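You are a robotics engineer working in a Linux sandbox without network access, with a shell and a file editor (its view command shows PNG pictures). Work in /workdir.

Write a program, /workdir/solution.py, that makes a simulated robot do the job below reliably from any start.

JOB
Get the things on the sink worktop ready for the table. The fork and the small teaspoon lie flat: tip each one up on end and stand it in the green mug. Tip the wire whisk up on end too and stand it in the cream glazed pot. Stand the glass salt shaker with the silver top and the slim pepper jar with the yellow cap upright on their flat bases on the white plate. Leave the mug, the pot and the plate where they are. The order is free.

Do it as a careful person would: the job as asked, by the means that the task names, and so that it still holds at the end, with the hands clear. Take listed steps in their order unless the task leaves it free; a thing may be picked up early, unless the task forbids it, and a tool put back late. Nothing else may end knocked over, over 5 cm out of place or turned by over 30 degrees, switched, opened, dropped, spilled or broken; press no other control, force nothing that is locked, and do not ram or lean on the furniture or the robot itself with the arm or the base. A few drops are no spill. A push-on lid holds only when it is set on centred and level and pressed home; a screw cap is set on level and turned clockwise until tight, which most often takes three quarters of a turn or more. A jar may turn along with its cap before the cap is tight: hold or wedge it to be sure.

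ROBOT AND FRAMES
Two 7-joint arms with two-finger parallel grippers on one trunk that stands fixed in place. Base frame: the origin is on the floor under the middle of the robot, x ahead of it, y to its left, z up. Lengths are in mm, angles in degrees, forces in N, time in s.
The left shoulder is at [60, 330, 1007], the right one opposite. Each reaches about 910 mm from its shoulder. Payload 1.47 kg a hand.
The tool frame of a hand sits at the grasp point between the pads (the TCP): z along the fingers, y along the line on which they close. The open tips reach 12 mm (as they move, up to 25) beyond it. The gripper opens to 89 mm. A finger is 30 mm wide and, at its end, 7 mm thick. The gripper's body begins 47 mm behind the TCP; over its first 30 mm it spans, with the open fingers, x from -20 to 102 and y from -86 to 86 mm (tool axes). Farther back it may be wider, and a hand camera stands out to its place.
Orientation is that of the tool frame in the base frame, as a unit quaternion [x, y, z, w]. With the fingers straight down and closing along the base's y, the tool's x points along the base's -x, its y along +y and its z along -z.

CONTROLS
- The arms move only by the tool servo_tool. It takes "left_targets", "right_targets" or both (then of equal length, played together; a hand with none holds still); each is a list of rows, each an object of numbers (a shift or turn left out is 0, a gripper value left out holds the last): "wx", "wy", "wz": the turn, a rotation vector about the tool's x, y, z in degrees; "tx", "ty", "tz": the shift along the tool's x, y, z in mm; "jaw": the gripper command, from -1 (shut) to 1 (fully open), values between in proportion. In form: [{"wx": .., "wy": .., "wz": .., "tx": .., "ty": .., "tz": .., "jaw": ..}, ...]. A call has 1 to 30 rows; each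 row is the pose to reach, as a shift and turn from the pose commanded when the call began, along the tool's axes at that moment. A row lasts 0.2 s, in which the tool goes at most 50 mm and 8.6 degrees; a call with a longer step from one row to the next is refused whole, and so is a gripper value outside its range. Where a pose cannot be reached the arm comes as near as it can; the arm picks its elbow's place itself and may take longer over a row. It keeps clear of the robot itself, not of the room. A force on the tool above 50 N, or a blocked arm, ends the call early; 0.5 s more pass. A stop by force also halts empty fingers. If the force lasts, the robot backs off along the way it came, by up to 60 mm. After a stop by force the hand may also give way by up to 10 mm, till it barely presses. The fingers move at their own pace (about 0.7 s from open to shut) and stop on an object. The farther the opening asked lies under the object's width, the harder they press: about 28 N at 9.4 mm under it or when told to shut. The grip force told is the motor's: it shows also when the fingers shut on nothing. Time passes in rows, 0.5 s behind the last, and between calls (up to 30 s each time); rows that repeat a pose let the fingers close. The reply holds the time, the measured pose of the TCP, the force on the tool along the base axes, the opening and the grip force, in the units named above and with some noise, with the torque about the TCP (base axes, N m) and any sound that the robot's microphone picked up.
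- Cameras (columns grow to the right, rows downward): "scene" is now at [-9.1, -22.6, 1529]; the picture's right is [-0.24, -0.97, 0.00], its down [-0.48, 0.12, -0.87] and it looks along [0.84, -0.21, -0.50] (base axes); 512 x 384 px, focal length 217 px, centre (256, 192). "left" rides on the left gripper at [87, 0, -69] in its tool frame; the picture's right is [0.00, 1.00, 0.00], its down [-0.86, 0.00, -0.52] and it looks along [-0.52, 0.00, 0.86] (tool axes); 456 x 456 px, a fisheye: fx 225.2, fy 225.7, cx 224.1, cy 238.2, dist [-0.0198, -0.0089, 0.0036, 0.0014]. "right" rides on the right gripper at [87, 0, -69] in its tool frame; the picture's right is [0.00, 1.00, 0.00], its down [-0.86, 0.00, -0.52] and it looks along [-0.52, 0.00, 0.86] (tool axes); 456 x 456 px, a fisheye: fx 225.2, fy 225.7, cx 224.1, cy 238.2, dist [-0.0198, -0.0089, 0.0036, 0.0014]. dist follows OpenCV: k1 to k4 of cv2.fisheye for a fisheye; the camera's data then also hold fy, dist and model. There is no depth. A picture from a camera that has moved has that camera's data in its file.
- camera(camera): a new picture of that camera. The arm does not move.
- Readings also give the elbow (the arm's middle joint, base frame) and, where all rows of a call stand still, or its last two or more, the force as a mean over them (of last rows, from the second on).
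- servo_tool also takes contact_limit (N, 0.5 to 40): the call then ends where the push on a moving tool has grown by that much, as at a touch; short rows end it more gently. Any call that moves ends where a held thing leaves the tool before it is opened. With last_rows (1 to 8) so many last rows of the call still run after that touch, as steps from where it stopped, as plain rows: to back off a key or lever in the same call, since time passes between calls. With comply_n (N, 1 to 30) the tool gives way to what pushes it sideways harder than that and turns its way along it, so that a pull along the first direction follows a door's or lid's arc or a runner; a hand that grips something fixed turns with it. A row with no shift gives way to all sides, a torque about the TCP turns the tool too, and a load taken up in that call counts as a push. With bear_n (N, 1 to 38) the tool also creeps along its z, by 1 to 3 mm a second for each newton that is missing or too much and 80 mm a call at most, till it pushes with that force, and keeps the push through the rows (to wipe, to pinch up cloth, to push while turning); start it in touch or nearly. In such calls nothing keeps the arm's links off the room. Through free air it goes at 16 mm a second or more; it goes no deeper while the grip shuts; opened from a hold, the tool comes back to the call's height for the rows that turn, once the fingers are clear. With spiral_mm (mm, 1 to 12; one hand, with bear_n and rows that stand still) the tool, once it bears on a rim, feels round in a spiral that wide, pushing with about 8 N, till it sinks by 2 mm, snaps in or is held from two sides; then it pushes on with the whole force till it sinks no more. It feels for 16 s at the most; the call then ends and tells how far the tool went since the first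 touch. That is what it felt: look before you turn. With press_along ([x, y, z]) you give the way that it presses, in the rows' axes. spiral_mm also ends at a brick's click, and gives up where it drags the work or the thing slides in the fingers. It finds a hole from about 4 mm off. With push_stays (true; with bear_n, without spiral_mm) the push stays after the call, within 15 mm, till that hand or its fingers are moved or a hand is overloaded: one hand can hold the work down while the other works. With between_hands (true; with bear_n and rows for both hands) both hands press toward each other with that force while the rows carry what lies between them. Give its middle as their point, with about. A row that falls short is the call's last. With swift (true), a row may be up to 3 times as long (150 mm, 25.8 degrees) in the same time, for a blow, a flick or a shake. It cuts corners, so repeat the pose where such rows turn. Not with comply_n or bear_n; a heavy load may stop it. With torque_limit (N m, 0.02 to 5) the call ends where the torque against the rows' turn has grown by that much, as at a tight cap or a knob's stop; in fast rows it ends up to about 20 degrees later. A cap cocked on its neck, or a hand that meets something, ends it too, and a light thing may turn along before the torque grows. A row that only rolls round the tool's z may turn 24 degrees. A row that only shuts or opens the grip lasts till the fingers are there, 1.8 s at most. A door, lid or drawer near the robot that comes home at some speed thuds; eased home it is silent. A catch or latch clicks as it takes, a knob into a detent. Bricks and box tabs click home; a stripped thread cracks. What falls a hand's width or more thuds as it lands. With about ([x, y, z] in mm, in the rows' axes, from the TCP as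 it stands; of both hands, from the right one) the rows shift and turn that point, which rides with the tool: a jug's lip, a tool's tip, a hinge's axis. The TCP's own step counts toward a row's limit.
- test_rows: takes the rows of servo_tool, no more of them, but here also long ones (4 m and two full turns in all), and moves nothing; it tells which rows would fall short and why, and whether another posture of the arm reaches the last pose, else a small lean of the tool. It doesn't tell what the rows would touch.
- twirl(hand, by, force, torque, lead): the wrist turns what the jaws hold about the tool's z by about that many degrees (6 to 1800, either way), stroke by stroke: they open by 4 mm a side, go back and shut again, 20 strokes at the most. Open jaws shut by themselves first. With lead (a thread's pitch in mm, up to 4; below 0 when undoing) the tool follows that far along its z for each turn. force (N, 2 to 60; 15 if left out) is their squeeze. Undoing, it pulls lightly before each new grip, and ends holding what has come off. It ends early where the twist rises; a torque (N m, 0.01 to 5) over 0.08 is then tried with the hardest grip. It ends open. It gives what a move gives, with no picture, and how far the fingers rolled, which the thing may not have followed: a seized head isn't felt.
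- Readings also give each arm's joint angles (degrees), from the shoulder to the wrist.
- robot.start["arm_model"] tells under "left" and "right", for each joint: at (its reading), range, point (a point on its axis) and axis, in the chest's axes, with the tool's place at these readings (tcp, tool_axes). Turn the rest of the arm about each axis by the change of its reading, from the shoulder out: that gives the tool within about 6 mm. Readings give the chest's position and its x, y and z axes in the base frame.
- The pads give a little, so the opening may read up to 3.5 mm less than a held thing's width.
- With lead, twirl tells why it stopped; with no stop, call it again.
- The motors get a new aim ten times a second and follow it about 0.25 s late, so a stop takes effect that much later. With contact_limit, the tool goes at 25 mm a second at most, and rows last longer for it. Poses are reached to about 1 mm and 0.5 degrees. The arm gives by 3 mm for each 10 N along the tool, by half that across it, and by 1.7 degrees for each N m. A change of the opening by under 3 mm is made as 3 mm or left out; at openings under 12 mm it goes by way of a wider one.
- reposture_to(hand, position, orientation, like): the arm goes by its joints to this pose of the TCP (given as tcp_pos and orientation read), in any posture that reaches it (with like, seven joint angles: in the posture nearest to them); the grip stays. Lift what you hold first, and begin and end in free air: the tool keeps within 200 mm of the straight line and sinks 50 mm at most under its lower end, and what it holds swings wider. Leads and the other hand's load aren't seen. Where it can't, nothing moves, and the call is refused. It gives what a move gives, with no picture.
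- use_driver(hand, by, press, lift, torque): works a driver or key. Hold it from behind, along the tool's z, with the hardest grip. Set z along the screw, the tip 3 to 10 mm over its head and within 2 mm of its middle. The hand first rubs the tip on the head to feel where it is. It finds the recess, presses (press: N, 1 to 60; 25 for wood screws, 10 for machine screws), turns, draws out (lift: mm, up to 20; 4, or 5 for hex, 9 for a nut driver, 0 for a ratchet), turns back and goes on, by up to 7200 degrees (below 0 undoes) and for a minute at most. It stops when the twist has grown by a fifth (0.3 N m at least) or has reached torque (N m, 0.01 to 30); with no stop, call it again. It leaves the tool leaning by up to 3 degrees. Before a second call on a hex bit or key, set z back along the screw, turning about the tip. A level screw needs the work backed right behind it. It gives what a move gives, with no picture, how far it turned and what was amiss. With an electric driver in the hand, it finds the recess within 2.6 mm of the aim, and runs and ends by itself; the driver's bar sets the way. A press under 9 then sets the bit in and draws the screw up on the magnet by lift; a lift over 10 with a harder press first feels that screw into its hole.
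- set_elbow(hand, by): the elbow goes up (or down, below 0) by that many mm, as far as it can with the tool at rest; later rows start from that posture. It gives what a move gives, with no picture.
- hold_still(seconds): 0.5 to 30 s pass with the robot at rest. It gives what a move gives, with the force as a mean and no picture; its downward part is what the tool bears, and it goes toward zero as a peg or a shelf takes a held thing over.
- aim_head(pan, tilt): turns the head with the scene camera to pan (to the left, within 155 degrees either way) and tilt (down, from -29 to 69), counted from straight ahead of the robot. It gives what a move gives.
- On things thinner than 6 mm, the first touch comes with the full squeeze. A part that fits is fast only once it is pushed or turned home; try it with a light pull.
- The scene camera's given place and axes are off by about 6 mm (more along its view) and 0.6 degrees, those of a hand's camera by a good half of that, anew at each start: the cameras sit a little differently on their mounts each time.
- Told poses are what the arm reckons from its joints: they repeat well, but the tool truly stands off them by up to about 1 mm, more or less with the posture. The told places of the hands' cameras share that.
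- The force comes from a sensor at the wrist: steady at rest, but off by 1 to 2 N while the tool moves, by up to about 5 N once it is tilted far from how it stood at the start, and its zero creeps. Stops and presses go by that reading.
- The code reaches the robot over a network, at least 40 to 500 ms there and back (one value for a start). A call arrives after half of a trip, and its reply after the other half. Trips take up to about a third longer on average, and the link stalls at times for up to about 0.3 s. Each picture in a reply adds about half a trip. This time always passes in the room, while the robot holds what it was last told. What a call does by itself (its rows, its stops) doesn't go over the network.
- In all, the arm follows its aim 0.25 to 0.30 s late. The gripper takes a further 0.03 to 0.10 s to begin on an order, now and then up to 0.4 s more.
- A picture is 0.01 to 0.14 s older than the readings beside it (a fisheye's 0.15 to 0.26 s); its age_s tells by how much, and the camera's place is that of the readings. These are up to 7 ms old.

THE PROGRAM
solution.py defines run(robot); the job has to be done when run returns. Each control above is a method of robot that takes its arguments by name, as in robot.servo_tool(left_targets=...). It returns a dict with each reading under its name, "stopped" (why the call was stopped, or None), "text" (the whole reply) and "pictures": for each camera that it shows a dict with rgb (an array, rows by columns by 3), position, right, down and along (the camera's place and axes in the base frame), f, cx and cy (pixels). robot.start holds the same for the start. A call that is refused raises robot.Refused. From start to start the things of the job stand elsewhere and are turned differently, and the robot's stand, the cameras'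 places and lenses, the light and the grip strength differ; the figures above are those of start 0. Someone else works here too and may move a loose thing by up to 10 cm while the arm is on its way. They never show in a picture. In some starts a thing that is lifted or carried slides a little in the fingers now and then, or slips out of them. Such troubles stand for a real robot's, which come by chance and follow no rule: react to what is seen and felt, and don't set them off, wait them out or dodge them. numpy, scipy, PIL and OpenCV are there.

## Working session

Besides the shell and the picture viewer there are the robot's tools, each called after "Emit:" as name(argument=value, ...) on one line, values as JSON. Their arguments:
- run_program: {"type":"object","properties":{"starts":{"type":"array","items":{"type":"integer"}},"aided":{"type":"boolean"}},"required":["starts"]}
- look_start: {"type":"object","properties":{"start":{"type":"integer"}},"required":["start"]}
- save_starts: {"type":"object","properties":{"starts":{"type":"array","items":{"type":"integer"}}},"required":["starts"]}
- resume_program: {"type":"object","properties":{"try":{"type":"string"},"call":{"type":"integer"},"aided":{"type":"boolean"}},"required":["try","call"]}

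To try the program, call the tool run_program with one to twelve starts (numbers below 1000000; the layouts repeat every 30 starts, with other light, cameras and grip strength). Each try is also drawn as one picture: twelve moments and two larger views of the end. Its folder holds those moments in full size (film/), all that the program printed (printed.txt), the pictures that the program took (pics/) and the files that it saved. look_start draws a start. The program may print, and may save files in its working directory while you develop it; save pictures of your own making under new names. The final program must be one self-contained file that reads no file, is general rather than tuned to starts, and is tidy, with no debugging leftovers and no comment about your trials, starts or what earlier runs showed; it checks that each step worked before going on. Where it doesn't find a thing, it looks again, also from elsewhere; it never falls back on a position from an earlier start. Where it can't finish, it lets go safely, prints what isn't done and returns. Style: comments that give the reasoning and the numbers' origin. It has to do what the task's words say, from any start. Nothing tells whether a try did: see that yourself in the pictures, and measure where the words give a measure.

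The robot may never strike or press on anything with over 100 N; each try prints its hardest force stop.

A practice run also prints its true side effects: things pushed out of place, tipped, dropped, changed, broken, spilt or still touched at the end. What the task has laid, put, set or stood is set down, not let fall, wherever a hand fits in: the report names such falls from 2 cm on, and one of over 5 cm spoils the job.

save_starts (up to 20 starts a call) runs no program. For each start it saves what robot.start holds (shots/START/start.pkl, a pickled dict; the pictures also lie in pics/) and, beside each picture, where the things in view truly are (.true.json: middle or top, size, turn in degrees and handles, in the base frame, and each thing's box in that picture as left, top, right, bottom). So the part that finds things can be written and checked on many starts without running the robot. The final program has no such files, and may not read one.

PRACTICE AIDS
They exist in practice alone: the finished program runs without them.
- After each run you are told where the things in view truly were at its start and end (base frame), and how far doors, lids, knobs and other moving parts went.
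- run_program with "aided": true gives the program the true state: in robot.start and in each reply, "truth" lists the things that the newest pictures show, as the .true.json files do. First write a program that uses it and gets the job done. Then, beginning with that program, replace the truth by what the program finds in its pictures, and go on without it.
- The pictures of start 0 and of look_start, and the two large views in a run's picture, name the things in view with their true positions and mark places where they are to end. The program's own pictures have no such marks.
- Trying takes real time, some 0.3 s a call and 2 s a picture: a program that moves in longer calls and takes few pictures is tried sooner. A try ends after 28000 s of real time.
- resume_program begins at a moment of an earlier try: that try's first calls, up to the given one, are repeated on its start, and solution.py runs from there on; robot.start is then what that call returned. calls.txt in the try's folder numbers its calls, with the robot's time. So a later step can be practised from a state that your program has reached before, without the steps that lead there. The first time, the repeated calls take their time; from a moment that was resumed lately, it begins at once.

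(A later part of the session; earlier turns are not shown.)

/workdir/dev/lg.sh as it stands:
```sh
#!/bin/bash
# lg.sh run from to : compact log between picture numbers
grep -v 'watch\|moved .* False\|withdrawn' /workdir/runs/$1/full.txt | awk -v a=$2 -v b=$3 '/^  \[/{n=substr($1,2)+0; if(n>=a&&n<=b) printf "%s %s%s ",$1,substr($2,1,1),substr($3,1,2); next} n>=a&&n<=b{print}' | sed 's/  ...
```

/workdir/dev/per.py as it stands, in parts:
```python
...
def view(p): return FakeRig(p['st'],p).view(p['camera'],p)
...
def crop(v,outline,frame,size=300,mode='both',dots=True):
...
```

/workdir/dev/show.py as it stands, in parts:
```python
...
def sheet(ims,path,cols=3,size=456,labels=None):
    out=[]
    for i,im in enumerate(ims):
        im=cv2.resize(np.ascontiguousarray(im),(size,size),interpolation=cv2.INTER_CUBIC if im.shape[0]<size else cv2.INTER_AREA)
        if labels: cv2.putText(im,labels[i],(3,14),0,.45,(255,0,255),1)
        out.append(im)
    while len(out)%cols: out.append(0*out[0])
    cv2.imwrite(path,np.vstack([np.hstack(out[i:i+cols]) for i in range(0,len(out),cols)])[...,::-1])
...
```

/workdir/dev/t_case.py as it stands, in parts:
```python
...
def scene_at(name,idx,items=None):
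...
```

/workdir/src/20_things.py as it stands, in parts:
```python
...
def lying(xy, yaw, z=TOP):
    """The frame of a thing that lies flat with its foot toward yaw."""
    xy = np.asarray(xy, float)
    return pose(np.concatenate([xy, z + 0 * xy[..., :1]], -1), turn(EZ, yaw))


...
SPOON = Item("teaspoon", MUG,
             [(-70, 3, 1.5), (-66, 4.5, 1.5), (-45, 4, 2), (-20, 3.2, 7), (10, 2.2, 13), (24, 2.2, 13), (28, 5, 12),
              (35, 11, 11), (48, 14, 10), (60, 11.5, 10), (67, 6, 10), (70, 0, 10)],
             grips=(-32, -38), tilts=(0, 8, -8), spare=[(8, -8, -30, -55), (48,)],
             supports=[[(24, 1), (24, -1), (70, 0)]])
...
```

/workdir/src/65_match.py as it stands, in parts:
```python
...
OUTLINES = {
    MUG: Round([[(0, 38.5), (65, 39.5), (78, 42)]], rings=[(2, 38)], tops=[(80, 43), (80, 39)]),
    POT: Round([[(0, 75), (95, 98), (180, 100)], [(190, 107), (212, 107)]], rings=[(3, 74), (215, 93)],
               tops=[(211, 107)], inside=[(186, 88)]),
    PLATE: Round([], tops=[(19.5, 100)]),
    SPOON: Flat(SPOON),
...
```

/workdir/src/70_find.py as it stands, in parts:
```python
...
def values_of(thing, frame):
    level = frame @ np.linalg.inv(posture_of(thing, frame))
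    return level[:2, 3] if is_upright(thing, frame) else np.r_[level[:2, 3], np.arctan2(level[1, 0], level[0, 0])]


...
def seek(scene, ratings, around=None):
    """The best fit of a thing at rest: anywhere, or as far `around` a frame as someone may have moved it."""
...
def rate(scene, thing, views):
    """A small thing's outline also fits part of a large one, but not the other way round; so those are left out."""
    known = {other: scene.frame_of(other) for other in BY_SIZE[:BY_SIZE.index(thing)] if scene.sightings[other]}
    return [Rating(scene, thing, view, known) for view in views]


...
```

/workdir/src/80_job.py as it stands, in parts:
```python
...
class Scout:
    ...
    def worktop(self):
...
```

View /workdir/pics/a.png

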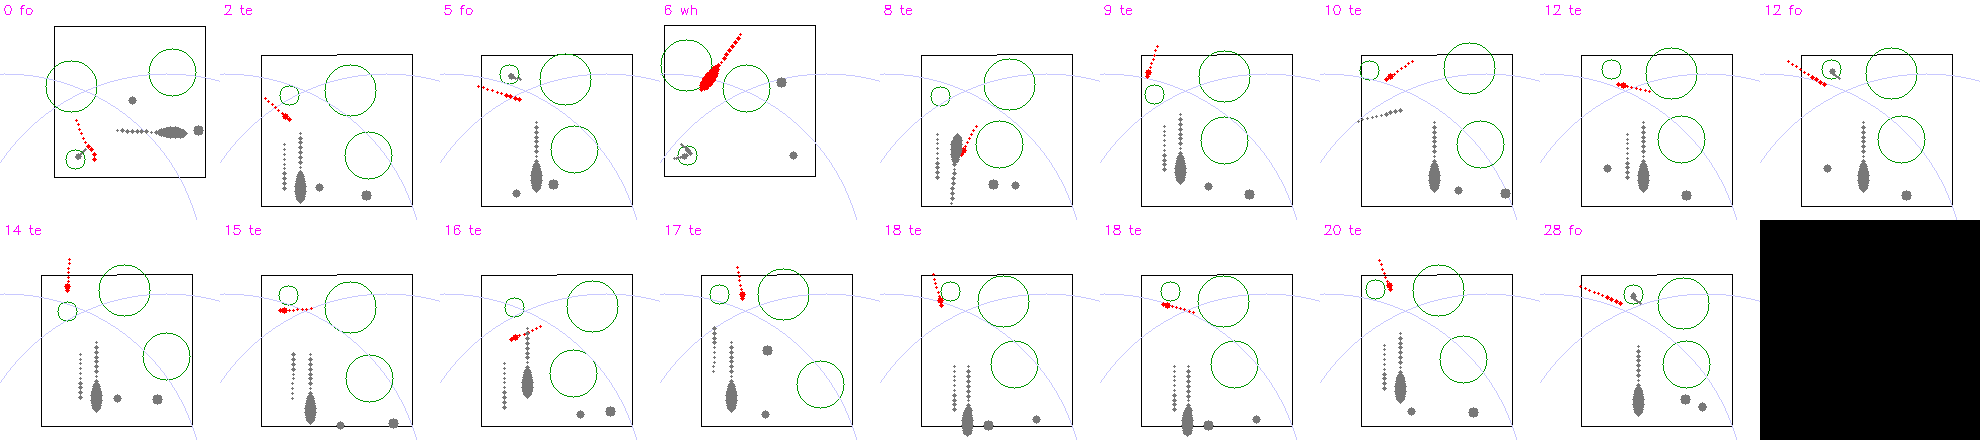

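Emit:
run_program(starts=[329,330,331,332,333,334,335,336,337,338,339,340], aided=true)

```text
start 329: the program ran to its end; ended at 479 s after 290 calls; force stops 0; side effects: none; picture: runs/026_start329/film.png
truly, at the start (base frame, mm): teaspoon middle [538.0, 130.0, 917.0], turned -97.0 degrees; enamel mug middle [695.0, 92.0, 950.0], turned 153.0 degrees; fork middle [418.0, -2.0, 921.0], turned 94.0 degrees; whisk middle [490.0, -145.0, 937.0], turned -180.0 degrees; glazed plant pot middle [799.0, -311.0, 1017.0], turned -117.0 degrees; spice jar middle [367.0, -395.0, 960.0], turned 18.0 degrees; side plate top [540.0, -335.0, 916.0], turned 90.0 degrees; salt shaker middle [397.0, -225.0, 954.0], turned -118.0 degrees; lid middle [367.0, -395.0, 1004.0], turned 18.0 degrees
truly, at the end (base frame, mm): teaspoon middle [731.0, 111.0, 979.0], turned -134.0 degrees; enamel mug middle [695.0, 92.0, 950.0], turned 153.0 degrees; fork middle [739.0, 73.0, 987.0], turned 157.0 degrees; whisk middle [789.0, -290.0, 1039.0], turned -79.0 degrees; glazed plant pot middle [799.0, -311.0, 1017.0], turned -117.0 degrees; spice jar middle [519.0, -313.0, 966.0], turned 48.0 degrees; side plate top [540.0, -335.0, 916.0], turned 90.0 degrees; salt shaker middle [562.0, -355.0, 960.0], turned -113.0 degrees
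truly, parts that move: sink unit cupboard door turns from 0 (shut) to 94 (open) degrees: 0 at the start, 0 to 0 on the way, 0 at the end; tap lever turns from 0 (shut) to 40 (open) degrees: -0 at the start, -0 to -0 on the way, -0 at the end; tap spout turns from 0 (shut) to 60 (open) degrees: 0 at the start, 0 to 0 on the way, 0 at the end
END clock 479.1 real 923 cpu 105

start 330: the program ran to its end; ended at 510 s after 289 calls; force stops 0; side effects: none; picture: runs/026_start330/film.png
truly, at the start (base frame, mm): teaspoon middle [509.0, -269.0, 917.0], turned 91.0 degrees; enamel mug middle [542.0, 30.0, 950.0], turned -36.0 degrees; fork middle [565.0, -233.0, 921.0], turned -90.0 degrees; whisk middle [640.0, -270.0, 937.0], turned -92.0 degrees; glazed plant pot middle [826.0, 59.0, 1017.0], turned -86.0 degrees; spice jar middle [646.0, -461.0, 960.0], turned -17.0 degrees; side plate top [883.0, -356.0, 916.0], turned -16.0 degrees; salt shaker middle [767.0, -192.0, 954.0], turned -20.0 degrees
truly, at the end (base frame, mm): teaspoon middle [557.0, 23.0, 975.0], turned 147.0 degrees; enamel mug middle [543.0, 30.0, 950.0], turned -37.0 degrees; fork middle [560.0, 56.0, 988.0], turned -159.0 degrees; whisk middle [801.0, 39.0, 1035.0], turned 11.0 degrees; glazed plant pot middle [826.0, 59.0, 1017.0], turned -86.0 degrees; spice jar middle [863.0, -335.0, 966.0], turned 9.0 degrees; side plate top [883.0, -356.0, 916.0], turned -16.0 degrees; salt shaker middle [905.0, -377.0, 960.0], turned -60.0 degrees
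truly, parts that move: sink unit cupboard door turns from 0 (shut) to 94 (open) degrees: 0 at the start, 0 to 0 on the way, 0 at the end; tap spout turns from 0 (shut) to 60 (open) degrees: 0 at the start, 0 to 0 on the way, 0 at the end; tap lever turns from 0 (shut) to 40 (open) degrees: -0 at the start, -0 to -0 on the way, -0 at the end
the whisk is not where it was
END clock 509.6 real 940 cpu 100

start 331: the program ran to its end; ended at 626 s after 313 calls; force stops 0; side effects: none; picture: runs/026_start331/film.png
truly, at the start (base frame, mm): teaspoon middle [589.0, 163.0, 917.0], turned -3.0 degrees; enamel mug middle [894.0, 94.0, 950.0], turned 10.0 degrees; fork middle [603.0, 85.0, 921.0], turned -180.0 degrees; whisk middle [466.0, -2.0, 936.0], turned 11.0 degrees; glazed plant pot middle [893.0, -120.0, 1017.0], turned 90.0 degrees; spice jar middle [492.0, -270.0, 960.0], turned 177.0 degrees; side plate top [652.0, -226.0, 916.0], turned 16.0 degrees; salt shaker middle [413.0, -224.0, 954.0], turned -131.0 degrees; lid middle [492.0, -270.0, 1004.0], turned 177.0 degrees
truly, at the end (base frame, mm): enamel mug middle [894.0, 94.0, 950.0], turned 10.0 degrees; fork middle [910.0, 78.0, 988.0], turned 146.0 degrees; whisk middle [866.0, -119.0, 1034.0], turned -9.0 degrees; glazed plant pot middle [893.0, -120.0, 1017.0], turned 90.0 degrees; spice jar middle [623.0, -225.0, 966.0], turned -173.0 degrees; side plate top [652.0, -226.0, 916.0], turned 16.0 degrees; salt shaker middle [682.0, -226.0, 960.0], turned -111.0 degrees
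truly, parts that move: sink unit cupboard door turns from 0 (shut) to 94 (open) degrees: 0 at the start, 0 to 0 on the way, 0 at the end
END clock 625.8 real 1117 cpu 131

start 332: the program ran to its end; ended at 622 s after 348 calls; force stops 0; side effects: none; picture: runs/026_start332/film.png
truly, at the start (base frame, mm): teaspoon middle [535.0, 145.0, 917.0], turned -7.0 degrees; enamel mug middle [774.0, 72.0, 950.0], turned 163.0 degrees; fork middle [496.0, 85.0, 921.0], turned -180.0 degrees; whisk middle [496.0, 20.0, 937.0], turned -180.0 degrees; glazed plant pot middle [810.0, -184.0, 1017.0], turned 78.0 degrees; spice jar middle [380.0, -250.0, 960.0], turned -78.0 degrees; side plate top [542.0, -258.0, 916.0], turned 102.0 degrees; salt shaker middle [414.0, -59.0, 954.0], turned -70.0 degrees; lid middle [380.0, -250.0, 1004.0], turned -78.0 degrees
truly, at the end (base frame, mm): teaspoon middle [781.0, 53.0, 966.0], turned 97.0 degrees; enamel mug middle [774.0, 72.0, 950.0], turned 163.0 degrees; fork middle [821.0, 62.0, 987.0], turned 172.0 degrees; whisk middle [818.0, -168.0, 1042.0], turned -107.0 degrees; glazed plant pot middle [810.0, -183.0, 1017.0], turned 78.0 degrees; spice jar middle [521.0, -236.0, 966.0], turned -65.0 degrees; side plate top [542.0, -258.0, 916.0], turned 102.0 degrees; salt shaker middle [563.0, -278.0, 960.0], turned -70.0 degrees
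truly, parts that move: sink unit cupboard door turns from 0 (shut) to 94 (open) degrees: 0 at the start, 0 to 0 on the way, 0 at the end
  STOP stopped in row 6 (right hand): the held thing left the tool; the commanded pose is now the measured one
the teaspoon slipped out
  STOP stopped in row 5 (left hand): the held thing left the tool; the commanded pose is now the measured one
the teaspoon slipped out
END clock 621.4 real 1182 cpu 124

start 333: the program ran to its end; ended at 708 s after 398 calls; force stops 0; side effects: fork on the floor; picture: runs/026_start333/film.png
truly, at the start (base frame, mm): teaspoon middle [477.0, -5.0, 917.0], turned 95.0 degrees; enamel mug middle [514.0, 255.0, 950.0], turned 44.0 degrees; fork middle [535.0, -110.0, 921.0], turned -90.0 degrees; whisk middle [600.0, -110.0, 937.0], turned -90.0 degrees; glazed plant pot middle [807.0, 236.0, 1017.0], turned 115.0 degrees; spice jar middle [827.0, -261.0, 960.0], turned -62.0 degrees; side plate top [817.0, -59.0, 916.0], turned -170.0 degrees; salt shaker middle [734.0, -259.0, 954.0], turned 67.0 degrees
truly, at the end (base frame, mm): teaspoon middle [502.0, 228.0, 966.0], turned 54.0 degrees; enamel mug middle [515.0, 252.0, 950.0], turned 44.0 degrees; fork middle [262.0, 387.0, 2.0], turned 133.0 degrees; whisk middle [788.0, 233.0, 1043.0], turned -17.0 degrees; glazed plant pot middle [807.0, 236.0, 1017.0], turned 115.0 degrees; spice jar middle [788.0, -59.0, 966.0], turned -46.0 degrees; salt shaker middle [847.0, -58.0, 960.0], turned 77.0 degrees
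truly, parts that move: tap spout turns from 0 (shut) to 60 (open) degrees: 0 at the start, 0 to 0 on the way, 0 at the end; tap lever turns from 0 (shut) to 40 (open) degrees: -0 at the start, -0 to -0 on the way, -0 at the end; sink unit cupboard door turns from 0 (shut) to 94 (open) degrees: 0 at the start, 0 to 0 on the way, 0 at the end
the fork is taken back
END clock 707.7 real 1311 cpu 189

start 334: the program ran to its end; ended at 500 s after 298 calls; force stops 0; side effects: none; picture: runs/026_start334/film.png
truly, at the start (base frame, mm): teaspoon middle [384.0, 77.0, 917.0], turned -83.0 degrees; enamel mug middle [837.0, 76.0, 950.0], turned 159.0 degrees; fork middle [515.0, 94.0, 921.0], turned -76.0 degrees; whisk middle [540.0, -78.0, 937.0], turned 180.0 degrees; glazed plant pot middle [872.0, -239.0, 1017.0], turned -24.0 degrees; spice jar middle [378.0, -373.0, 960.0], turned 97.0 degrees; side plate top [590.0, -299.0, 916.0], turned 84.0 degrees; salt shaker middle [386.0, -217.0, 954.0], turned -49.0 degrees; lid middle [378.0, -373.0, 1004.0], turned 97.0 degrees
truly, at the end (base frame, mm): enamel mug middle [837.0, 76.0, 950.0], turned 159.0 degrees; fork middle [884.0, 62.0, 988.0], turned 174.0 degrees; whisk middle [830.0, -178.0, 1043.0], turned -30.0 degrees; glazed plant pot middle [851.0, -176.0, 1017.0], turned -24.0 degrees; spice jar middle [570.0, -277.0, 966.0], turned 109.0 degrees; side plate top [590.0, -299.0, 916.0], turned 84.0 degrees; salt shaker middle [612.0, -322.0, 960.0], turned -44.0 degrees
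truly, parts that move: sink unit cupboard door turns from 0 (shut) to 94 (open) degrees: 0 at the start, 0 to 0 on the way, 0 at the end
END clock 499.8 real 945 cpu 111

start 335: the program ran to its end; ended at 500 s after 307 calls; force stops 0; side effects: none; picture: runs/026_start335/film.png
truly, at the start (base frame, mm): teaspoon middle [556.0, 143.0, 917.0], turned -23.0 degrees; enamel mug middle [859.0, 60.0, 950.0], turned -160.0 degrees; fork middle [540.0, 21.0, 921.0], turned -180.0 degrees; whisk middle [540.0, -44.0, 937.0], turned 180.0 degrees; glazed plant pot middle [853.0, -165.0, 1017.0], turned 107.0 degrees; spice jar middle [424.0, -113.0, 960.0], turned 179.0 degrees; side plate top [570.0, -202.0, 916.0], turned -5.0 degrees; salt shaker middle [387.0, 37.0, 954.0], turned 10.0 degrees; lid middle [424.0, -113.0, 1004.0], turned 179.0 degrees
truly, at the end (base frame, mm): teaspoon middle [893.0, 62.0, 966.0], turned -149.0 degrees; enamel mug middle [860.0, 59.0, 950.0], turned -160.0 degrees; fork middle [902.0, 83.0, 988.0], turned -157.0 degrees; whisk middle [823.0, -80.0, 1035.0], turned -26.0 degrees; glazed plant pot middle [849.0, -89.0, 1017.0], turned 107.0 degrees; spice jar middle [540.0, -203.0, 966.0], turned 155.0 degrees; side plate top [570.0, -202.0, 916.0], turned -5.0 degrees; salt shaker middle [601.0, -203.0, 960.0], turned -35.0 degrees
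truly, parts that move: sink unit cupboard door turns from 0 (shut) to 94 (open) degrees: 0 at the start, 0 to 0 on the way, 0 at the end
END clock 500.1 real 974 cpu 113

start 336: the program ran to its end; ended at 610 s after 358 calls; force stops 0; side effects: none; picture: runs/026_start336/film.png
truly, at the start (base frame, mm): teaspoon middle [510.0, -52.0, 917.0], turned -90.0 degrees; enamel mug middle [553.0, 223.0, 950.0], turned -58.0 degrees; fork middle [565.0, -52.0, 921.0], turned -90.0 degrees; whisk middle [630.0, -52.0, 937.0], turned -90.0 degrees; glazed plant pot middle [912.0, 240.0, 1017.0], turned -10.0 degrees; spice jar middle [844.0, -146.0, 960.0], turned 48.0 degrees; side plate top [820.0, -2.0, 916.0], turned -180.0 degrees; salt shaker middle [544.0, -197.0, 954.0], turned 155.0 degrees
truly, at the end (base frame, mm): teaspoon middle [534.0, 268.0, 978.0], turned -74.0 degrees; enamel mug middle [554.0, 224.0, 950.0], turned -58.0 degrees; fork middle [565.0, 263.0, 987.0], turned -124.0 degrees; whisk middle [800.0, 216.0, 1040.0], turned -24.0 degrees; glazed plant pot middle [821.0, 215.0, 1017.0], turned -11.0 degrees; spice jar middle [791.0, -1.0, 966.0], turned 63.0 degrees; salt shaker middle [853.0, -1.0, 960.0], turned 75.0 degrees
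truly, parts that move: tap spout turns from 0 (shut) to 60 (open) degrees: 0 at the start, 0 to 0 on the way, 0 at the end; tap lever turns from 0 (shut) to 40 (open) degrees: -0 at the start, -0 to -0 on the way, -0 at the end; sink unit cupboard door turns from 0 (shut) to 94 (open) degrees: 0 at the start, 0 to 0 on the way, 0 at the end
END clock 610.3 real 1030 cpu 132

start 337: the program did not end by itself; ended at 40 s after 20 calls; force stops 0; side effects: none; picture: runs/026_start337/film.png
truly, at the start (base frame, mm): teaspoon middle [415.0, 152.0, 917.0], turned -31.0 degrees; enamel mug middle [810.0, 104.0, 950.0], turned 131.0 degrees; fork middle [446.0, 50.0, 921.0], turned 11.0 degrees; whisk middle [540.0, -47.0, 937.0], turned 180.0 degrees; glazed plant pot middle [861.0, -185.0, 1017.0], turned -35.0 degrees; spice jar middle [435.0, -405.0, 960.0], turned -79.0 degrees; side plate top [590.0, -237.0, 916.0], turned 90.0 degrees; salt shaker middle [386.0, -157.0, 954.0], turned -40.0 degrees; lid middle [435.0, -405.0, 1004.0], turned -79.0 degrees
truly, at the end (base frame, mm): teaspoon middle [415.0, 152.0, 917.0], turned -31.0 degrees; enamel mug middle [810.0, 104.0, 950.0], turned 131.0 degrees; fork middle [446.0, 50.0, 921.0], turned 11.0 degrees; whisk middle [540.0, -47.0, 937.0], turned 180.0 degrees; glazed plant pot middle [861.0, -185.0, 1017.0], turned -35.0 degrees; spice jar middle [435.0, -405.0, 960.0], turned -79.0 degrees; side plate top [590.0, -237.0, 916.0], turned 90.0 degrees; salt shaker middle [386.0, -157.0, 954.0], turned -40.0 degrees; lid middle [435.0, -405.0, 1004.0], turned -79.0 degrees; side plate middle [590.0, -237.0, 920.0], turned 90.0 degrees

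start 338: the program ran to its end; ended at 1147 s after 565 calls; force stops 0; side effects: none; picture: runs/026_start338/film.png
truly, at the start (base frame, mm): teaspoon middle [540.0, 171.0, 917.0], turned -180.0 degrees; enamel mug middle [771.0, 107.0, 950.0], turned 164.0 degrees; fork middle [540.0, 116.0, 921.0], turned -180.0 degrees; whisk middle [488.0, 45.0, 937.0], turned -5.0 degrees; glazed plant pot middle [836.0, -180.0, 1017.0], turned -100.0 degrees; spice jar middle [426.0, -113.0, 960.0], turned -55.0 degrees; side plate top [590.0, -139.0, 916.0], turned 90.0 degrees; salt shaker middle [421.0, -203.0, 954.0], turned 40.0 degrees; lid middle [426.0, -113.0, 1004.0], turned -55.0 degrees
truly, at the end (base frame, mm): teaspoon middle [782.0, 88.0, 966.0], turned 101.0 degrees; enamel mug middle [773.0, 106.0, 950.0], turned 164.0 degrees; fork middle [819.0, 107.0, 987.0], turned -169.0 degrees; whisk middle [805.0, -183.0, 1037.0], turned -23.0 degrees; glazed plant pot middle [836.0, -180.0, 1017.0], turned -100.0 degrees; spice jar middle [561.0, -138.0, 966.0], turned -75.0 degrees; side plate top [590.0, -139.0, 916.0], turned 90.0 degrees; salt shaker middle [620.0, -138.0, 960.0], turned 55.0 degrees
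truly, parts that move: sink unit cupboard door turns from 0 (shut) to 94 (open) degrees: 0 at the start, 0 to 0 on the way, 0 at the end
  STOP stopped in row 1 (left hand): the held thing left the tool; the commanded pose is now the measured one
the teaspoon slipped out
the fingers did not get the teaspoon
there is no way to move the fork
  STOP stopped in row 5 (right hand): the held thing left the tool; the commanded pose is now the measured one
the whisk slipped out
  STOP stopped in row 7 (right hand): the held thing left the tool; the commanded pose is now the measured one
the whisk slipped out
the teaspoon is not to be seen
the teaspoon is not to be seen
Not done: the teaspoon does not stand in the mug.
END clock 1147.3 real 1821 cpu 253

start 339: the program ran to its end; ended at 596 s after 289 calls; force stops 0; side effects: none; picture: runs/026_start339/film.png
truly, at the start (base frame, mm): teaspoon middle [645.0, 145.0, 917.0], turned -171.0 degrees; enamel mug middle [809.0, 122.0, 950.0], turned -25.0 degrees; fork middle [572.0, 85.0, 921.0], turned -180.0 degrees; whisk middle [572.0, 20.0, 937.0], turned -180.0 degrees; glazed plant pot middle [868.0, -159.0, 1017.0], turned 82.0 degrees; spice jar middle [385.0, -261.0, 960.0], turned 105.0 degrees; side plate top [605.0, -160.0, 916.0], turned 81.0 degrees; salt shaker middle [419.0, -95.0, 954.0], turned -120.0 degrees; lid middle [385.0, -261.0, 1004.0], turned 105.0 degrees
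truly, at the end (base frame, mm): teaspoon middle [827.0, 120.0, 978.0], turned 165.0 degrees; enamel mug middle [808.0, 121.0, 950.0], turned -25.0 degrees; fork middle [803.0, 96.0, 986.0], turned 104.0 degrees; whisk middle [844.0, -153.0, 1036.0], turned -1.0 degrees; glazed plant pot middle [868.0, -159.0, 1017.0], turned 81.0 degrees; spice jar middle [574.0, -159.0, 966.0], turned 155.0 degrees; side plate top [605.0, -160.0, 916.0], turned 81.0 degrees; salt shaker middle [637.0, -161.0, 960.0], turned -161.0 degrees
truly, parts that move: sink unit cupboard door turns from 0 (shut) to 94 (open) degrees: 0 at the start, 0 to 0 on the way, 0 at the end
END clock 595.8 real 1042 cpu 99

start 340: the program ran to its end; ended at 683 s after 396 calls; force stops 0; side effects: none; picture: runs/026_start340/film.png
truly, at the start (base frame, mm): teaspoon middle [562.0, 134.0, 917.0], turned 76.0 degrees; enamel mug middle [879.0, 135.0, 950.0], turned -135.0 degrees; fork middle [707.0, 105.0, 921.0], turned -76.0 degrees; whisk middle [540.0, -117.0, 937.0], turned 180.0 degrees; glazed plant pot middle [899.0, -260.0, 1017.0], turned -81.0 degrees; spice jar middle [389.0, -409.0, 960.0], turned -118.0 degrees; side plate top [590.0, -307.0, 916.0], turned 90.0 degrees; salt shaker middle [400.0, -216.0, 954.0], turned 107.0 degrees; lid middle [389.0, -409.0, 1004.0], turned -118.0 degrees
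truly, at the end (base frame, mm): enamel mug middle [885.0, 135.0, 950.0], turned -135.0 degrees; fork middle [930.0, 142.0, 989.0], turned -172.0 degrees; glazed plant pot middle [899.0, -260.0, 1017.0], turned -81.0 degrees; spice jar middle [570.0, -286.0, 966.0], turned -108.0 degrees; side plate top [590.0, -307.0, 916.0], turned 90.0 degrees; salt shaker middle [611.0, -328.0, 960.0], turned 112.0 degrees
truly, parts that move: sink unit cupboard door turns from 0 (shut) to 94 (open) degrees: 0 at the start, 0 to 0 on the way, 0 at the end; tap spout turns from 0 (shut) to 60 (open) degrees: 0 at the start, 0 to 0 on the way, 0 at the end
  STOP stopped in row 6 (left hand): the held thing left the tool; the commanded pose is now the measured one
the teaspoon slipped out
  STOP stopped in row 6 (right hand): the held thing left the tool; the commanded pose is now the measured one
the whisk slipped out
  STOP stopped in row 6 (right hand): the held thing left the tool; the commanded pose is now the measured one
the whisk slipped out
END clock 683.3 real 1266 cpu 143
```

```bash
cd /workdir/runs; ls -la 026_start337; cat 026_start337/full.txt; cat 026_start337/printed.txt; tail -5 026_start337/calls.txt | cut -c1-300; echo; sed -n 28,125p 026_start333/full.txt | cut -c1-170
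```

```text
total 1324
drwxr-xr-x  4 agent agent    4096 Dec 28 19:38 .
drwxr-xr-x 73 agent agent    4096 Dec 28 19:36 ..
-rw-r--r--  1 agent agent     417 Jan  1  1970 calls.txt
drwxr-xr-x  2 agent agent    4096 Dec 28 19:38 film
-rw-r--r--  1 agent agent 1208480 Jan  1  1970 film.png
-rw-r--r--  1 agent agent     513 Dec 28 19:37 full.txt
drwxr-xr-x  2 agent agent    4096 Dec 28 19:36 pics
-rw-r--r--  1 agent agent       0 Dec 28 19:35 printed.txt
-rw-r--r--  1 agent agent  114738 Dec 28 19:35 solution.py
  [0] left survey t=21
  [1] left survey t=28
  [2] left survey t=35
  [3] left survey t=39
     *pot         0->1 seek 0.29/0.9 err [ 2. -1.]
     *mug         0->1 seek 0.29/1.0 err [ 0. -2.] handle [ 0  1  2  3  4  5  6  7  8  9 10 11] 4.4
     *plate       0->1 seek 0.53/1.0 err [ 3. -2.]
     *pepper jar  0->1 seek 0.21/0.8 err [ 2. -3.]
     *whisk       0->1 seek 0.29/1.0 err [ 0. -1.  1.]
     *salt shaker 0->1 seek 0.15/0.5 err [-0. -1.]
     *fork        0->1 seek 0.14/0.4 err [-59. 127. 132.] BAD
16 34.6 s hold_still
17 34.8 s camera
18 38.1 s reposture_to
19 39.4 s hold_still
20 39.7 s camera

     *salt shaker 0->1 seek 0.28/0.8 err [-1.  0.]
  [12] right close salt shaker t=97
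     *salt shaker 1->2 stay 0.33/1.0 seek 0.34/1.0 err [-0. -0.]
  [13] right close fork t=100
     *fork        1->2 stay 0.36/1.0 seek 0.37/1.0 err [-2.  1. -0.]
  [14] right close teaspoon t=104
     *teaspoon    1->2 stay 0.17/0.9 seek 0.19/0.9 err [-2.  1.  0.]
  [15] right close mug t=107
     *mug         1->2 stay 0.37/0.8 seek 0.37/0.8 err [-0. -0.] handle [1] 1.5
== teaspoon left  try 1 open 34 at [475.4  -4.4 910. ] to [484.  212.1 977.8] up [-17.1 -29.6  94. ] tool z [  -0.    0. -100.] [-47.2 -81.7 -33. ]
  [16] left hover teaspoon t=121
     *teaspoon    2->3 stay 0.19/0.9 seek 0.21/0.9 err [-1.  1.  0.]
  [17] left before teaspoon t=131
     *teaspoon    3->4 stay 0.31/0.9 seek 0.32/0.9 err [-1.  3.  0.]
  shut 8.7 t 134.0
  carried 19 rows, raised 0.0 t 138.3
  ~ [18] above w 8.7 ('in-hand off', array([ 1.3, -1.1, -0.9]), 'tilt', 71, [1012.0, 1148.0])
  [19] left watch mug t=140
  [20] right watch mug t=141
      moved mug False 0.17 0.17/0.6 0.17 0.17/0.6 [-3. -3.] err [-0. -0.]
  lowered True [-0.2  0.4  0.5] w 8.7
  [21] left watch mug t=147
  [22] right watch mug t=148
      moved mug False 0.07 0.06/0.4 0.07 0.07/0.4 [-3. -2.] err [-0. -0.]
  withdrawn gap 78
  [23] left check teaspoon t=159
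  [24] left check teaspoon t=162
     *mug         2->3 stay 0.26/0.9 seek 0.26/0.9 err [ 0. -1.] handle [1] 1.5
      inside teaspoon 0.11 ('err', array([-1., -3., -5.]), 'true rel', array([ -5., -10.,  56.]), 'tilt', 48)
  [25] left close mug t=169
     *mug         1->2 stay 0.33/0.9 seek 0.32/0.9 err [-0.  1.] handle [1] 1.5
== fork right  try 1 open 36 at [ 532.9 -109.3  910. ] to [ 481.5  282.3 1004.9] up [-17.1  29.6  94. ] tool z [  -0.   -0. -100.] [-48.8  84.5 -21.8]
  [26] right hover fork t=189
     *fork        2->3 stay 0.32/1.0 seek 0.32/1.0 err [-1. -0.  0.]
  [27] right before fork t=199
     *fork        3->4 stay 0.35/0.9 seek 0.36/1.0 err [ 0. -0.  0.]
  shut 9.9 t 202.5
  carried 21 rows, raised 0.0 t 207.2
  ~ [28] above w 9.9 ('in-hand off', array([-1.4, -0.8,  1.5]), 'tilt', 78, [1005.0, 1201.0])
  [29] left watch mug t=208
  [30] right watch mug t=210
      moved mug False 0.10 0.10/0.9 0.11 0.11/0.9 [0. 2.] err [-0.  1.]
  lowered False [ 0.2 -0.2 41.8] w 9.9
the fork is taken back
  withdrawn gap 87
  [31] right close fork t=228
     *fork        0->1 seek 0.28/1.0 err [-1.  1. -1.]
  [32] right close fork t=235
     *fork        1->2 stay 0.30/1.0 seek 0.30/1.0 err [-0. -0. -0.]
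  [33] right check teaspoon t=240
  [34] right check teaspoon t=244
     *mug         2->3 stay 0.28/0.9 seek 0.28/0.9 err [-1.  1.] handle [1] 1.5
      inside teaspoon 0.07 ('err', array([ 3.,  2., -3.]), 'true rel', array([ -1., -14.,  56.]), 'tilt', 50)
  [35] left check teaspoon t=253
  [36] left check teaspoon t=258
     *mug         3->4 stay 0.24/0.9 seek 0.25/0.9 err [0. 1.] handle [1] 1.5
      inside teaspoon 0.17 ('err', array([-3., -2.,  3.]), 'true rel', array([ -2., -13.,  56.]), 'tilt', 50)
  [37] left close mug t=262
     *mug         1->2 stay 0.33/0.9 seek 0.33/0.9 err [ 0. -0.] handle [1] 1.5
== fork right  try 2 open 36 at [ 533.8 -112.5  910. ] to [ 493.4  283.2 1004.9] up [-8.9 33.  94. ] tool z [   0.   -0. -100.] [-25.3  94.3 -21.8]
  [38] right hover fork t=280
     *fork        2->3 stay 0.31/1.0 seek 0.35/1.0 err [-0. -1. -0.]
  [39] right before fork t=291
     *fork        3->4 stay 0.38/0.9 seek 0.38/0.9 err [-0. -1. -0.]
  shut 9.6 t 294.1
  carried 21 rows, raised 0.0 t 298.7
  ~ [40] above w 9.6 ('in-hand off', array([ 1.3, -0.9,  0.8]), 'tilt', 77, [1007.0, 1202.0])
  [41] left watch mug t=300
  [42] right watch mug t=301
      moved mug False 0.08 0.08/0.9 0.08 0.08/0.9 [-7.  3.] err [ 0. -0.]
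  lowered True [-1.1  0.7 39.6] w 9.6
  [43] left watch mug t=306
  [44] right watch mug t=308
      moved mug False 0.04 0.04/0.9 0.04 0.04/0.8 [-6.  0.] err [0. 2.]
  withdrawn gap 89
  [45] right check fork t=318
  [46] right check fork t=322
     *mug         2->3 stay 0.29/0.9 seek 0.29/0.9 err [0. 0.] handle [1] 1.5
      inside fork 0.01 ('err', array([ 254., -188., 1009.]), 'true rel', array([-242.,  145., -908.]), 'tilt', 175)
      inside teaspoon 0.07 ('err', array([-4.,  4., -9.]), 'true rel', array([ -2., -14.,  56.]), 'tilt', 49)
  [47] left check fork t=331
  [48] left check fork t=339
     *mug         3->4 stay 0.23/0.9 seek 0.24/0.9 err [ 0. -0.] handle [1] 1.5
      inside fork 0.05 ('err', array([ 225., -186.,  996.]), 'true rel', array([-242.,  146., -908.]), 'tilt', 175)
      inside teaspoon 0.19 ('err', array([-3., -1.,  0.]), 'true rel', array([ -2., -13.,  56.]), 'tilt', 49)
  [49] left close fork t=349
     *fork        0->0 seek 0.07/0.5 FLIPPED err [ 231. -104. -133.] BAD
  [50] left close fork t=361
     *fork        0->1 seek 0.14/0.3 FLIPPED err [ 766. -622.  123.] BAD
  [51] right close fork t=373
     *fork        1->0 stay -0.16/0.6 seek 0.04/0.2 FLIPPED err [ 766. -622.  123.] BAD
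  [52] left sweep fork t=384
     *fork        0->1 seek 0.14/0.4 err [444. -60. -42.] BAD
  [53] left close fork t=396
     *fork        1->0 stay -0.03/0.2 seek 0.04/0.3 err [444. -60. -42.] BAD
  [54] left close fork t=400
     *fork        0->1 seek 0.14/0.3 FLIPPED err [ 698. -629. -116.] BAD
  [55] right close fork t=418
```

```bash
cd /workdir/runs; free -m; cat /sys/fs/cgroup/memory.max /sys/fs/cgroup/memory.peak /sys/fs/cgroup/memory.events 2>/dev/null; dmesg 2>/dev/null | tail -5; for r in 02[0-6]*; do [ -f $r/full.txt ] && awk -v r=$r '/^==/{it=$2; rel=($0~/RELAY/)} /lowered/&&!rel&&(it=="fork"||it=="teaspoon"){s=$0; sub(/.*lowered /,"",s); gsub(/[\[\]]/," ",s); split(s,a," "); o=o" "substr(it,1,1)":"a[4]} /inside fork/{f=$0} /inside teaspoon/{t=$0} END{gsub(/.*true rel|array|[()\047]/,"",f); gsub(/.*true rel|array|[()\047]/,"",t); print r,o,"  F",f,"  S",t}' $r/full.txt; done | tr -s ' '
```

```text
               total        used        free      shared  buff/cache   available
Mem:            3984         339        3345          13         529        3644
Swap:              0           0           0
020_start300 t:0.4 f:0.1 F , [33., 10., 76.], tilt, 53 S , [ 23., -26., 69.], tilt, 70
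020_start301 t:0.7 f:4.3 F , [ 35., -11., 78.], tilt, 54 S , [ 4., -25., 61.], tilt, 68
020_start302 t:-0.4 f:15. F , [ 19., -31., 79.], tilt, 55 S , [28., -4., 64.], tilt, 69
020_start303 t:0.4 f:0. F , [22., 30., 78.], tilt, 54 S , [ -2., -18., 59.], tilt, 67
020_start304 t:-0.5 f:-0.6 F , [ 28., -21., 78.], tilt, 53 S , [35., 3., 66.], tilt, 64
020_start305 t:1.9 f:-1. F , [ 30., -16., 77.], tilt, 53 S , [ -1., -30., 64.], tilt, 71
020_start306 t:1.2 f:1.9 F , [32., 20., 78.], tilt, 54 S , [-0., 24., 60.], tilt, 76
020_start307 t:-0.2 f:3.3 F , [-32., -16., 78.], tilt, 54 S , [-2., 20., 60.], tilt, 70
020_start308 f:5. F , [ 25., -16., 77.], tilt, 53 S 
020_start309 t:0. f:0.6 F , [ 10., -32., 76.], tilt, 53 S , [ 34., -10., 68.], tilt, 69
020_start310 t:6.4 f:3.4 F , [-34., -6., 76.], tilt, 139 S , [ 9., -18., 58.], tilt, 52
020_start311 t:0.3 f:-1.4 F , [ 25., -25., 77.], tilt, 54 S , [24., 17., 65.], tilt, 68
022_start307 t:0.6 f:0.5 F , [ 14., -31., 77.], tilt, 53 S , [32., 9., 68.], tilt, 70
022_start308 t:0. f:0.9 F , [ 19., -30., 78.], tilt, 54 S , [31., -9., 66.], tilt, 64
023_start311 f:-0.3 t:0.1 F , [30., 16., 77.], tilt, 53 S , [-16., 0., 57.], tilt, 52
023_start312 t:-0.6 f:0.1 F , [-2., 33., 79.], tilt, 55 S , [ 16., -13., 58.], tilt, 59
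023_start313 t:2. f:0.5 F , [32., 15., 78.], tilt, 54 S , [ 33., -10., 67.], tilt, 66
023_start314 t:2. f:-0.4 F , [26., 20., 78.], tilt, 53 S , [31., -9., 66.], tilt, 64
023_start315 f:0.6 t:0.7 F , [ 15., -32., 77.], tilt, 53 S , [19., -4., 58.], tilt, 48
023_start316 t:0.1 f:24.5 F , [35., 12., 79.], tilt, 55 S , [ 20., -10., 59.], tilt, 67
023_start317 F S 
023_start318 t:-0.3 f:-0.2 F , [36., 6., 79.], tilt, 55 S , [ 15., -26., 65.], tilt, 62
023_start319 t:-0.3 f:0.1 F , [ 28., -20., 77.], tilt, 53 S , [26., 4., 62.], tilt, 77
023_start320 t:0.3 f:1.4 F , [ 30., -22., 77.], tilt, 54 S , [34., -2., 67.], tilt, 66
023_start321 f:-0.2 F , [ 30., -16., 77.], tilt, 53 S , [ 54., -92., 8.], tilt, 176
023_start322 t:1.2 f:0.4 F , [22., 26., 77.], tilt, 53 S , [23., -0., 60.], tilt, 80
025_start325 t:-0.6 f:-0.1 F , [-25., -36., 97.], tilt, 104 S , [ 6., 25., 62.], tilt, 59
025_start326 t:0.5 F , [-125., -111., 9.], tilt, 99 S , [29., 6., 64.], tilt, 61
025_start327 t:0.4 F , [-84., -17., 11.], tilt, 0 S , [18., 5., 56.], tilt, 50
025_start328 t:-0.2 f:-0. F , [ 10., -35., 79.], tilt, 54 S , [ -3., -15., 56.], tilt, 49
026_start329 t:-0.2 f:0.1 F , [ 31., -12., 77.], tilt, 53 S , [23., 26., 69.], tilt, 70
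026_start330 t:-0.5 f:0.2 F , [30., 17., 78.], tilt, 54 S , [ 27., -16., 65.], tilt, 63
026_start331 t:-0.1 f:0.3 F , [ 34., -14., 78.], tilt, 54 S , [ 12., -30., 66.], tilt, 65
026_start332 f:-0.4 t:0.5 F , [33., -6., 77.], tilt, 53 S , [ -7., -15., 56.], tilt, 50
026_start333 t:0.5 f:41.8 f:39.6 F , [-242., 146., -908.], tilt, 175 S , [ -2., -13., 56.], tilt, 49
026_start334 t:0.4 f:0.9 F , [ 33., -11., 78.], tilt, 54 S , [34., 0., 68.], tilt, 69
026_start335 t:0.2 f:-0.2 F , [30., 18., 78.], tilt, 54 S , [21., -3., 56.], tilt, 134
026_start336 t:-0.5 f:-0.6 F , [20., 26., 77.], tilt, 53 S , [-11., 31., 68.], tilt, 68
026_start337 F S 
026_start338 t:94. f:0.7 F , [34., 4., 77.], tilt, 53 S , [ 12., -11., 56.], tilt, 49
026_start339 t:-0.7 f:-0.5 F , [ 9., -33., 76.], tilt, 53 S , [33., -9., 68.], tilt, 68
026_start340 t:0.6 f:-0.1 F , [38., -5., 79.], tilt, 55 S , [16., 9., 56.], tilt, 50
```

```bash
cd /workdir/dev; grep -n "==\|no way\|not where\|Not done\|slipped\|END\|cannot\|did not\|inside\|not to be" ../runs/026_start338/full.txt | cut -c1-190; ./lg.sh 026_start338 17 62 130
```

```text
31:== teaspoon left  try 1 open 34 at [540.2 171.4 910. ] to [818.8  92.5 977.8] up [33.  -8.9 94. ] tool z [  -0.   -0. -100.] [ 91.2 -24.4 -33. ]
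44:the teaspoon slipped out
49:      inside teaspoon 0.32 ('err', array([ 0.,  3., -6.]), 'true rel', array([ 12., -11.,  56.]), 'tilt', 49)
66:== teaspoon left  try 2 open 34 at [354.9 149.8 910. ] to [794.6  70.1 977.8] up [  8.9 -33.   94. ] tool z [  -0.    0. -100.] [ 24.4 -91.2 -33. ]
72:the fingers did not get the teaspoon
97:there is no way to move the fork
100:== whisk right  try 1 open 47 at [488.1  43.7 910. ] to [ 824.2 -166.8 1063.3] up [-33.    8.9  94. ] tool z [ 40.5  -3.5 -91.4] [97.3 22.5 -4.7]
109:the whisk slipped out
117:== whisk right  try 2 open 47 at [485.8  21.2 910. ] to [ 832.3 -153.4 1060.9] up [-24.2  24.2  94. ] tool z [ 20.8  -0.6 -97.8] [97.  24.3  3.4]
126:the whisk slipped out
134:== salt shaker right  try 1 open 63 at [ 440.5 -202.4  954.9] to [ 630.  -122.5  960.9] up [ -0.  -0. 100.] tool z [   0.    0. -100.] [   0.    0. -100.]
160:== pepper jar right  try 1 open 69 at [ 447.1 -112.   961. ] to [ 540.4 -132.   967. ] up [ -0.   0. 100.] tool z [  -0.    0. -100.] [  -0.    0. -100.]
210:the teaspoon is not to be seen
213:== fork left RELAY try 3 open 37 at [536.3 115.8 910. ] to [ 447.3 -198.6  910. ] up [  0.   99.2 -12.9] tool z [  -0.    0. -100.] [  -0.   -0. -100.]
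229:== fork left  try 4 open 36 at [ 447.9 -198.4  910. ] to [ 825.   112.6 1004.9] up [33.   8.9 94. ] tool z [  0.6 -40.7 -91.4] [ 77.6  20.8 -59.6]
248:      inside fork 0.27 ('err', array([ 2., -1., -2.]), 'true rel', array([34.,  4., 77.]), 'tilt', 53)
251:== whisk right  try 3 open 47 at [488.1  38.4 910. ] to [ 839.6 -154.  1060.9] up [-17.1  29.6  94. ] tool z [ 36.9 -17.  -91.4] [ 98.3  -7.8 -16.5]
300:the teaspoon is not to be seen
301:Not done: the teaspoon does not stand in the mug.
302:END clock 1147.3 real 1821 cpu 253
[18] lch [19] lch *mug 2->3 stay 0.34/1.0 seek 0.35/1.0 err [-2 1] handle [5] 5.4
 inside teaspoon 0.32 err, [0., 3., -6], true rel, [12., -11., 56], tilt, 49
[20] lcl *teaspoon 0->0 seek 0.05/0.2 err [-9 -3 -112] BAD
[21] lcl *teaspoon 0->0 seek 0.09/0.2 err [-9 -3 -112] BAD
[22] lsw *teaspoon 0->0 seek 0.09/0.4 err [-9 -3 -112] BAD
[23] lsw *teaspoon 0->0 seek 0.09/0.3 err [-9 -3 -112] BAD
[24] lsw *teaspoon 0->0 seek 0.08/0.3 err [-9 -3 -112] BAD
[25] lsw *teaspoon 0->1 seek 0.18/0.3 err [-439 55 -23] BAD
[26] lcl *teaspoon 1->2 stay 0.15/0.3 seek 0.16/0.3 err [-441 57 -20] BAD
[27] lcl *mug 1->2 stay 0.34/1.0 seek 0.35/1.0 err [-1 3] handle [5] 5.4
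== teaspoon left try 2 open 34 at [354.9 149.8 910 ] to [794.6 70.1 977.8] up [8.9 -33 94 ] tool z [-0 0 -100] [24.4 -91.2 -33 ]
[28] lho *teaspoon 2->3 stay 0.16/0.3 seek 0.16/0.3 err [-440 58 -22] BAD
[29] lbe *teaspoon 3->4 stay 0.14/0.3 seek 0.16/0.3 err [-439 57 -22] BAD
the fingers did not get the teaspoon
[30] lcl *teaspoon 1->0 stay 0.02/0.1 seek 0.10/0.2 err [-439 57 -22] BAD
[31] lcl *teaspoon 0->0 seek 0.09/0.2 err [-439 57 -22] BAD
[32] lsw *teaspoon 0->0 seek 0.02/0.1 err [-439 57 -22] BAD
[33] lsw *teaspoon 0->0 seek 0.07/0.3 err [-439 57 -22] BAD
[34] lsw *teaspoon 0->0 seek 0.03/0.2 err [-439 57 -22] BAD
[35] rsw *teaspoon 0->0 seek 0.04/0.3 err [-439 57 -22] BAD
[36] rsw *teaspoon 0->0 seek 0.04/0.1 err [-439 57 -22] BAD
[37] lsw *teaspoon 0->0 seek 0.08/0.2 err [-439 57 -22] BAD
[38] rsw *teaspoon 0->0 seek 0.02/0.1 err [-439 57 -22] BAD
[39] rsw *teaspoon 0->0 seek 0.04/0.1 err [-439 57 -22] BAD
[40] rsw *teaspoon 0->0 seek 0.05/0.1 err [-439 57 -22] BAD
[41] rcl *mug 1->2 stay 0.24/0.9 seek 0.25/0.9 err [-0 -0] handle [5] 5.4
there is no way to move the fork
[42] rcl *pot 1->2 stay 0.27/1.0 seek 0.27/1.0 err [2 -0]
== whisk right try 1 open 47 at [488.1 43.7 910 ] to [824.2 -166.8 1063.3] up [-33 8.9 94 ] tool z [40.5 -3.5 -91.4] [97.3 22.5 -4
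[43] rho *whisk 2->3 stay 0.14/1.0 seek 0.15/1.0 err [1 -1 0]
[44] rbe *whisk 3->4 stay 0.17/1.0 seek 0.16/1.0 err [1 -1 1]
 shut 20.8 t 401.6
 STOP stopped in row 5 right hand: the held thing left the tool; the commanded pose is now the measured one
 carried 4 rows, raised None t 403.3
 ~ [45] above w 0.0 in-hand off, [56.8, 17.1, 38.8], tilt, 0, [909.0, 963.0]
the whisk slipped out
[46] rcl *whisk 0->1 seek 0.22/0.9 err [5 -2 0]
[47] rcl *whisk 1->2 stay 0.20/0.9 seek 0.20/0.9 err [4 -1 0]
[48] rcl *pot 1->2 stay 0.34/1.0 seek 0.34/1.0 err [1 -1]
== whisk right try 2 open 47 at [485.8 21.2 910 ] to [832.3 -153.4 1060.9] up [-24.2 24.2 94 ] tool z [20.8 -0.6 -97.8] [97 24.3 3
[49] rho *whisk 2->3 stay 0.18/0.8 seek 0.18/0.9 err [2 -2 0]
[50] rbe *whisk 3->4 stay 0.14/0.8 seek 0.13/0.8 err [1 -1 1]
 shut 20.8 t 446.8
 STOP stopped in row 7 right hand: the held thing left the tool; the commanded pose is now the measured one
 carried 5 rows, raised None t 448.7
 ~ [51] above w 0.0 in-hand off, [26.2, -7.8, 60.7], tilt, 0, [910.0, 963.0]
the whisk slipped out
[52] lcl *whisk 0->1 seek 0.18/0.9 err [-4 -2 0]
[53] lcl *whisk 1->2 stay 0.15/1.0 seek 0.15/1.0 err [-2 -2 2]
[54] lcl *plate 1->2 stay 0.55/1.0 seek 0.56/1.0 err [1 0]
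== salt shaker right try 1 open 63 at [440.5 -202.4 954.9] to [630 -122.5 960.9] up [-0 -0 100] tool z [0 0 -100] [0 0 -100]
[55] rho *salt shaker 2->3 stay 0.36/1.0 seek 0.37/1.0 err [1 -0]
[56] rbe *salt shaker 3->4 stay 0.37/1.0 seek 0.37/1.0 err [1 -0]
[57] rbe *salt shaker 4->5 stay 0.26/1.0 seek 0.27/1.0 err [0 -1]
[58] rbe *salt shaker 5->6 stay 0.27/0.9 seek 0.27/0.9 err [1 -0]
 shut 37.6 t 516.9
 carried 10 rows, raised 0.0 t 526.6
 ~ [59] above w 37.6 in-hand off, [-1.4, 0.8, -0.9], tilt, 0, [952.0, 1040.0]
 lowered True [0.3 0.2 -0.2] w 37.6
```

```bash
cd /workdir/dev; export OMP_NUM_THREADS=1; cat > v1.py <<'E'
from t_case import *
st,L,sc,T=scene_at('026_start338',24); ims=[]
print(sc.worktop.round(2))
for i in (25,26,28,29):
    v=view(L[i]); sc.handled.add(SPOON); r=rate(sc,SPOON,[v]); f=seek(sc,r,lying(np.array([355.,150]),0)); print(f.quality,f.seen,f.frame[:3,3],np.degrees(values_of(SPOON,f.frame)[2]))
    v.free=r[0].free[False]; ims+=crop(v,OUTLINES[SPOON],f.frame,400)
sheet(ims,'/workdir/pics/a.png',4,400,['']*len(ims))
E
python3 v1.py; grep -n "no way to move the fork" -B3 ../runs/026_start338/full.txt | head
```

```text
[[  0.01   1.     0.   354.03]
 [ -1.     0.01   0.   185.63]
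 [  0.     0.     1.   910.  ]
 [  0.     0.     0.     1.  ]]
0.181018837095403 0.3414466290689586 [357.2  144.11 910.  ] 90.17904931097837
0.16147470755710652 0.3492192285366183 [353.01  98.65 910.  ] -93.27042204869176
0.1583785191448351 0.32269173469337664 [357.28 146.32 910.  ] 89.08258431308248
0.1590743346845197 0.32687954160285715 [356.65 137.98 910.  ] 88.48554124464117
94-     *teaspoon    0->0 seek 0.05/0.1 err [-439.   57.  -22.] BAD
95-  [41] right close mug t=360
96-     *mug         1->2 stay 0.24/0.9 seek 0.25/0.9 err [-0. -0.] handle [5] 5.4
97:there is no way to move the fork
```

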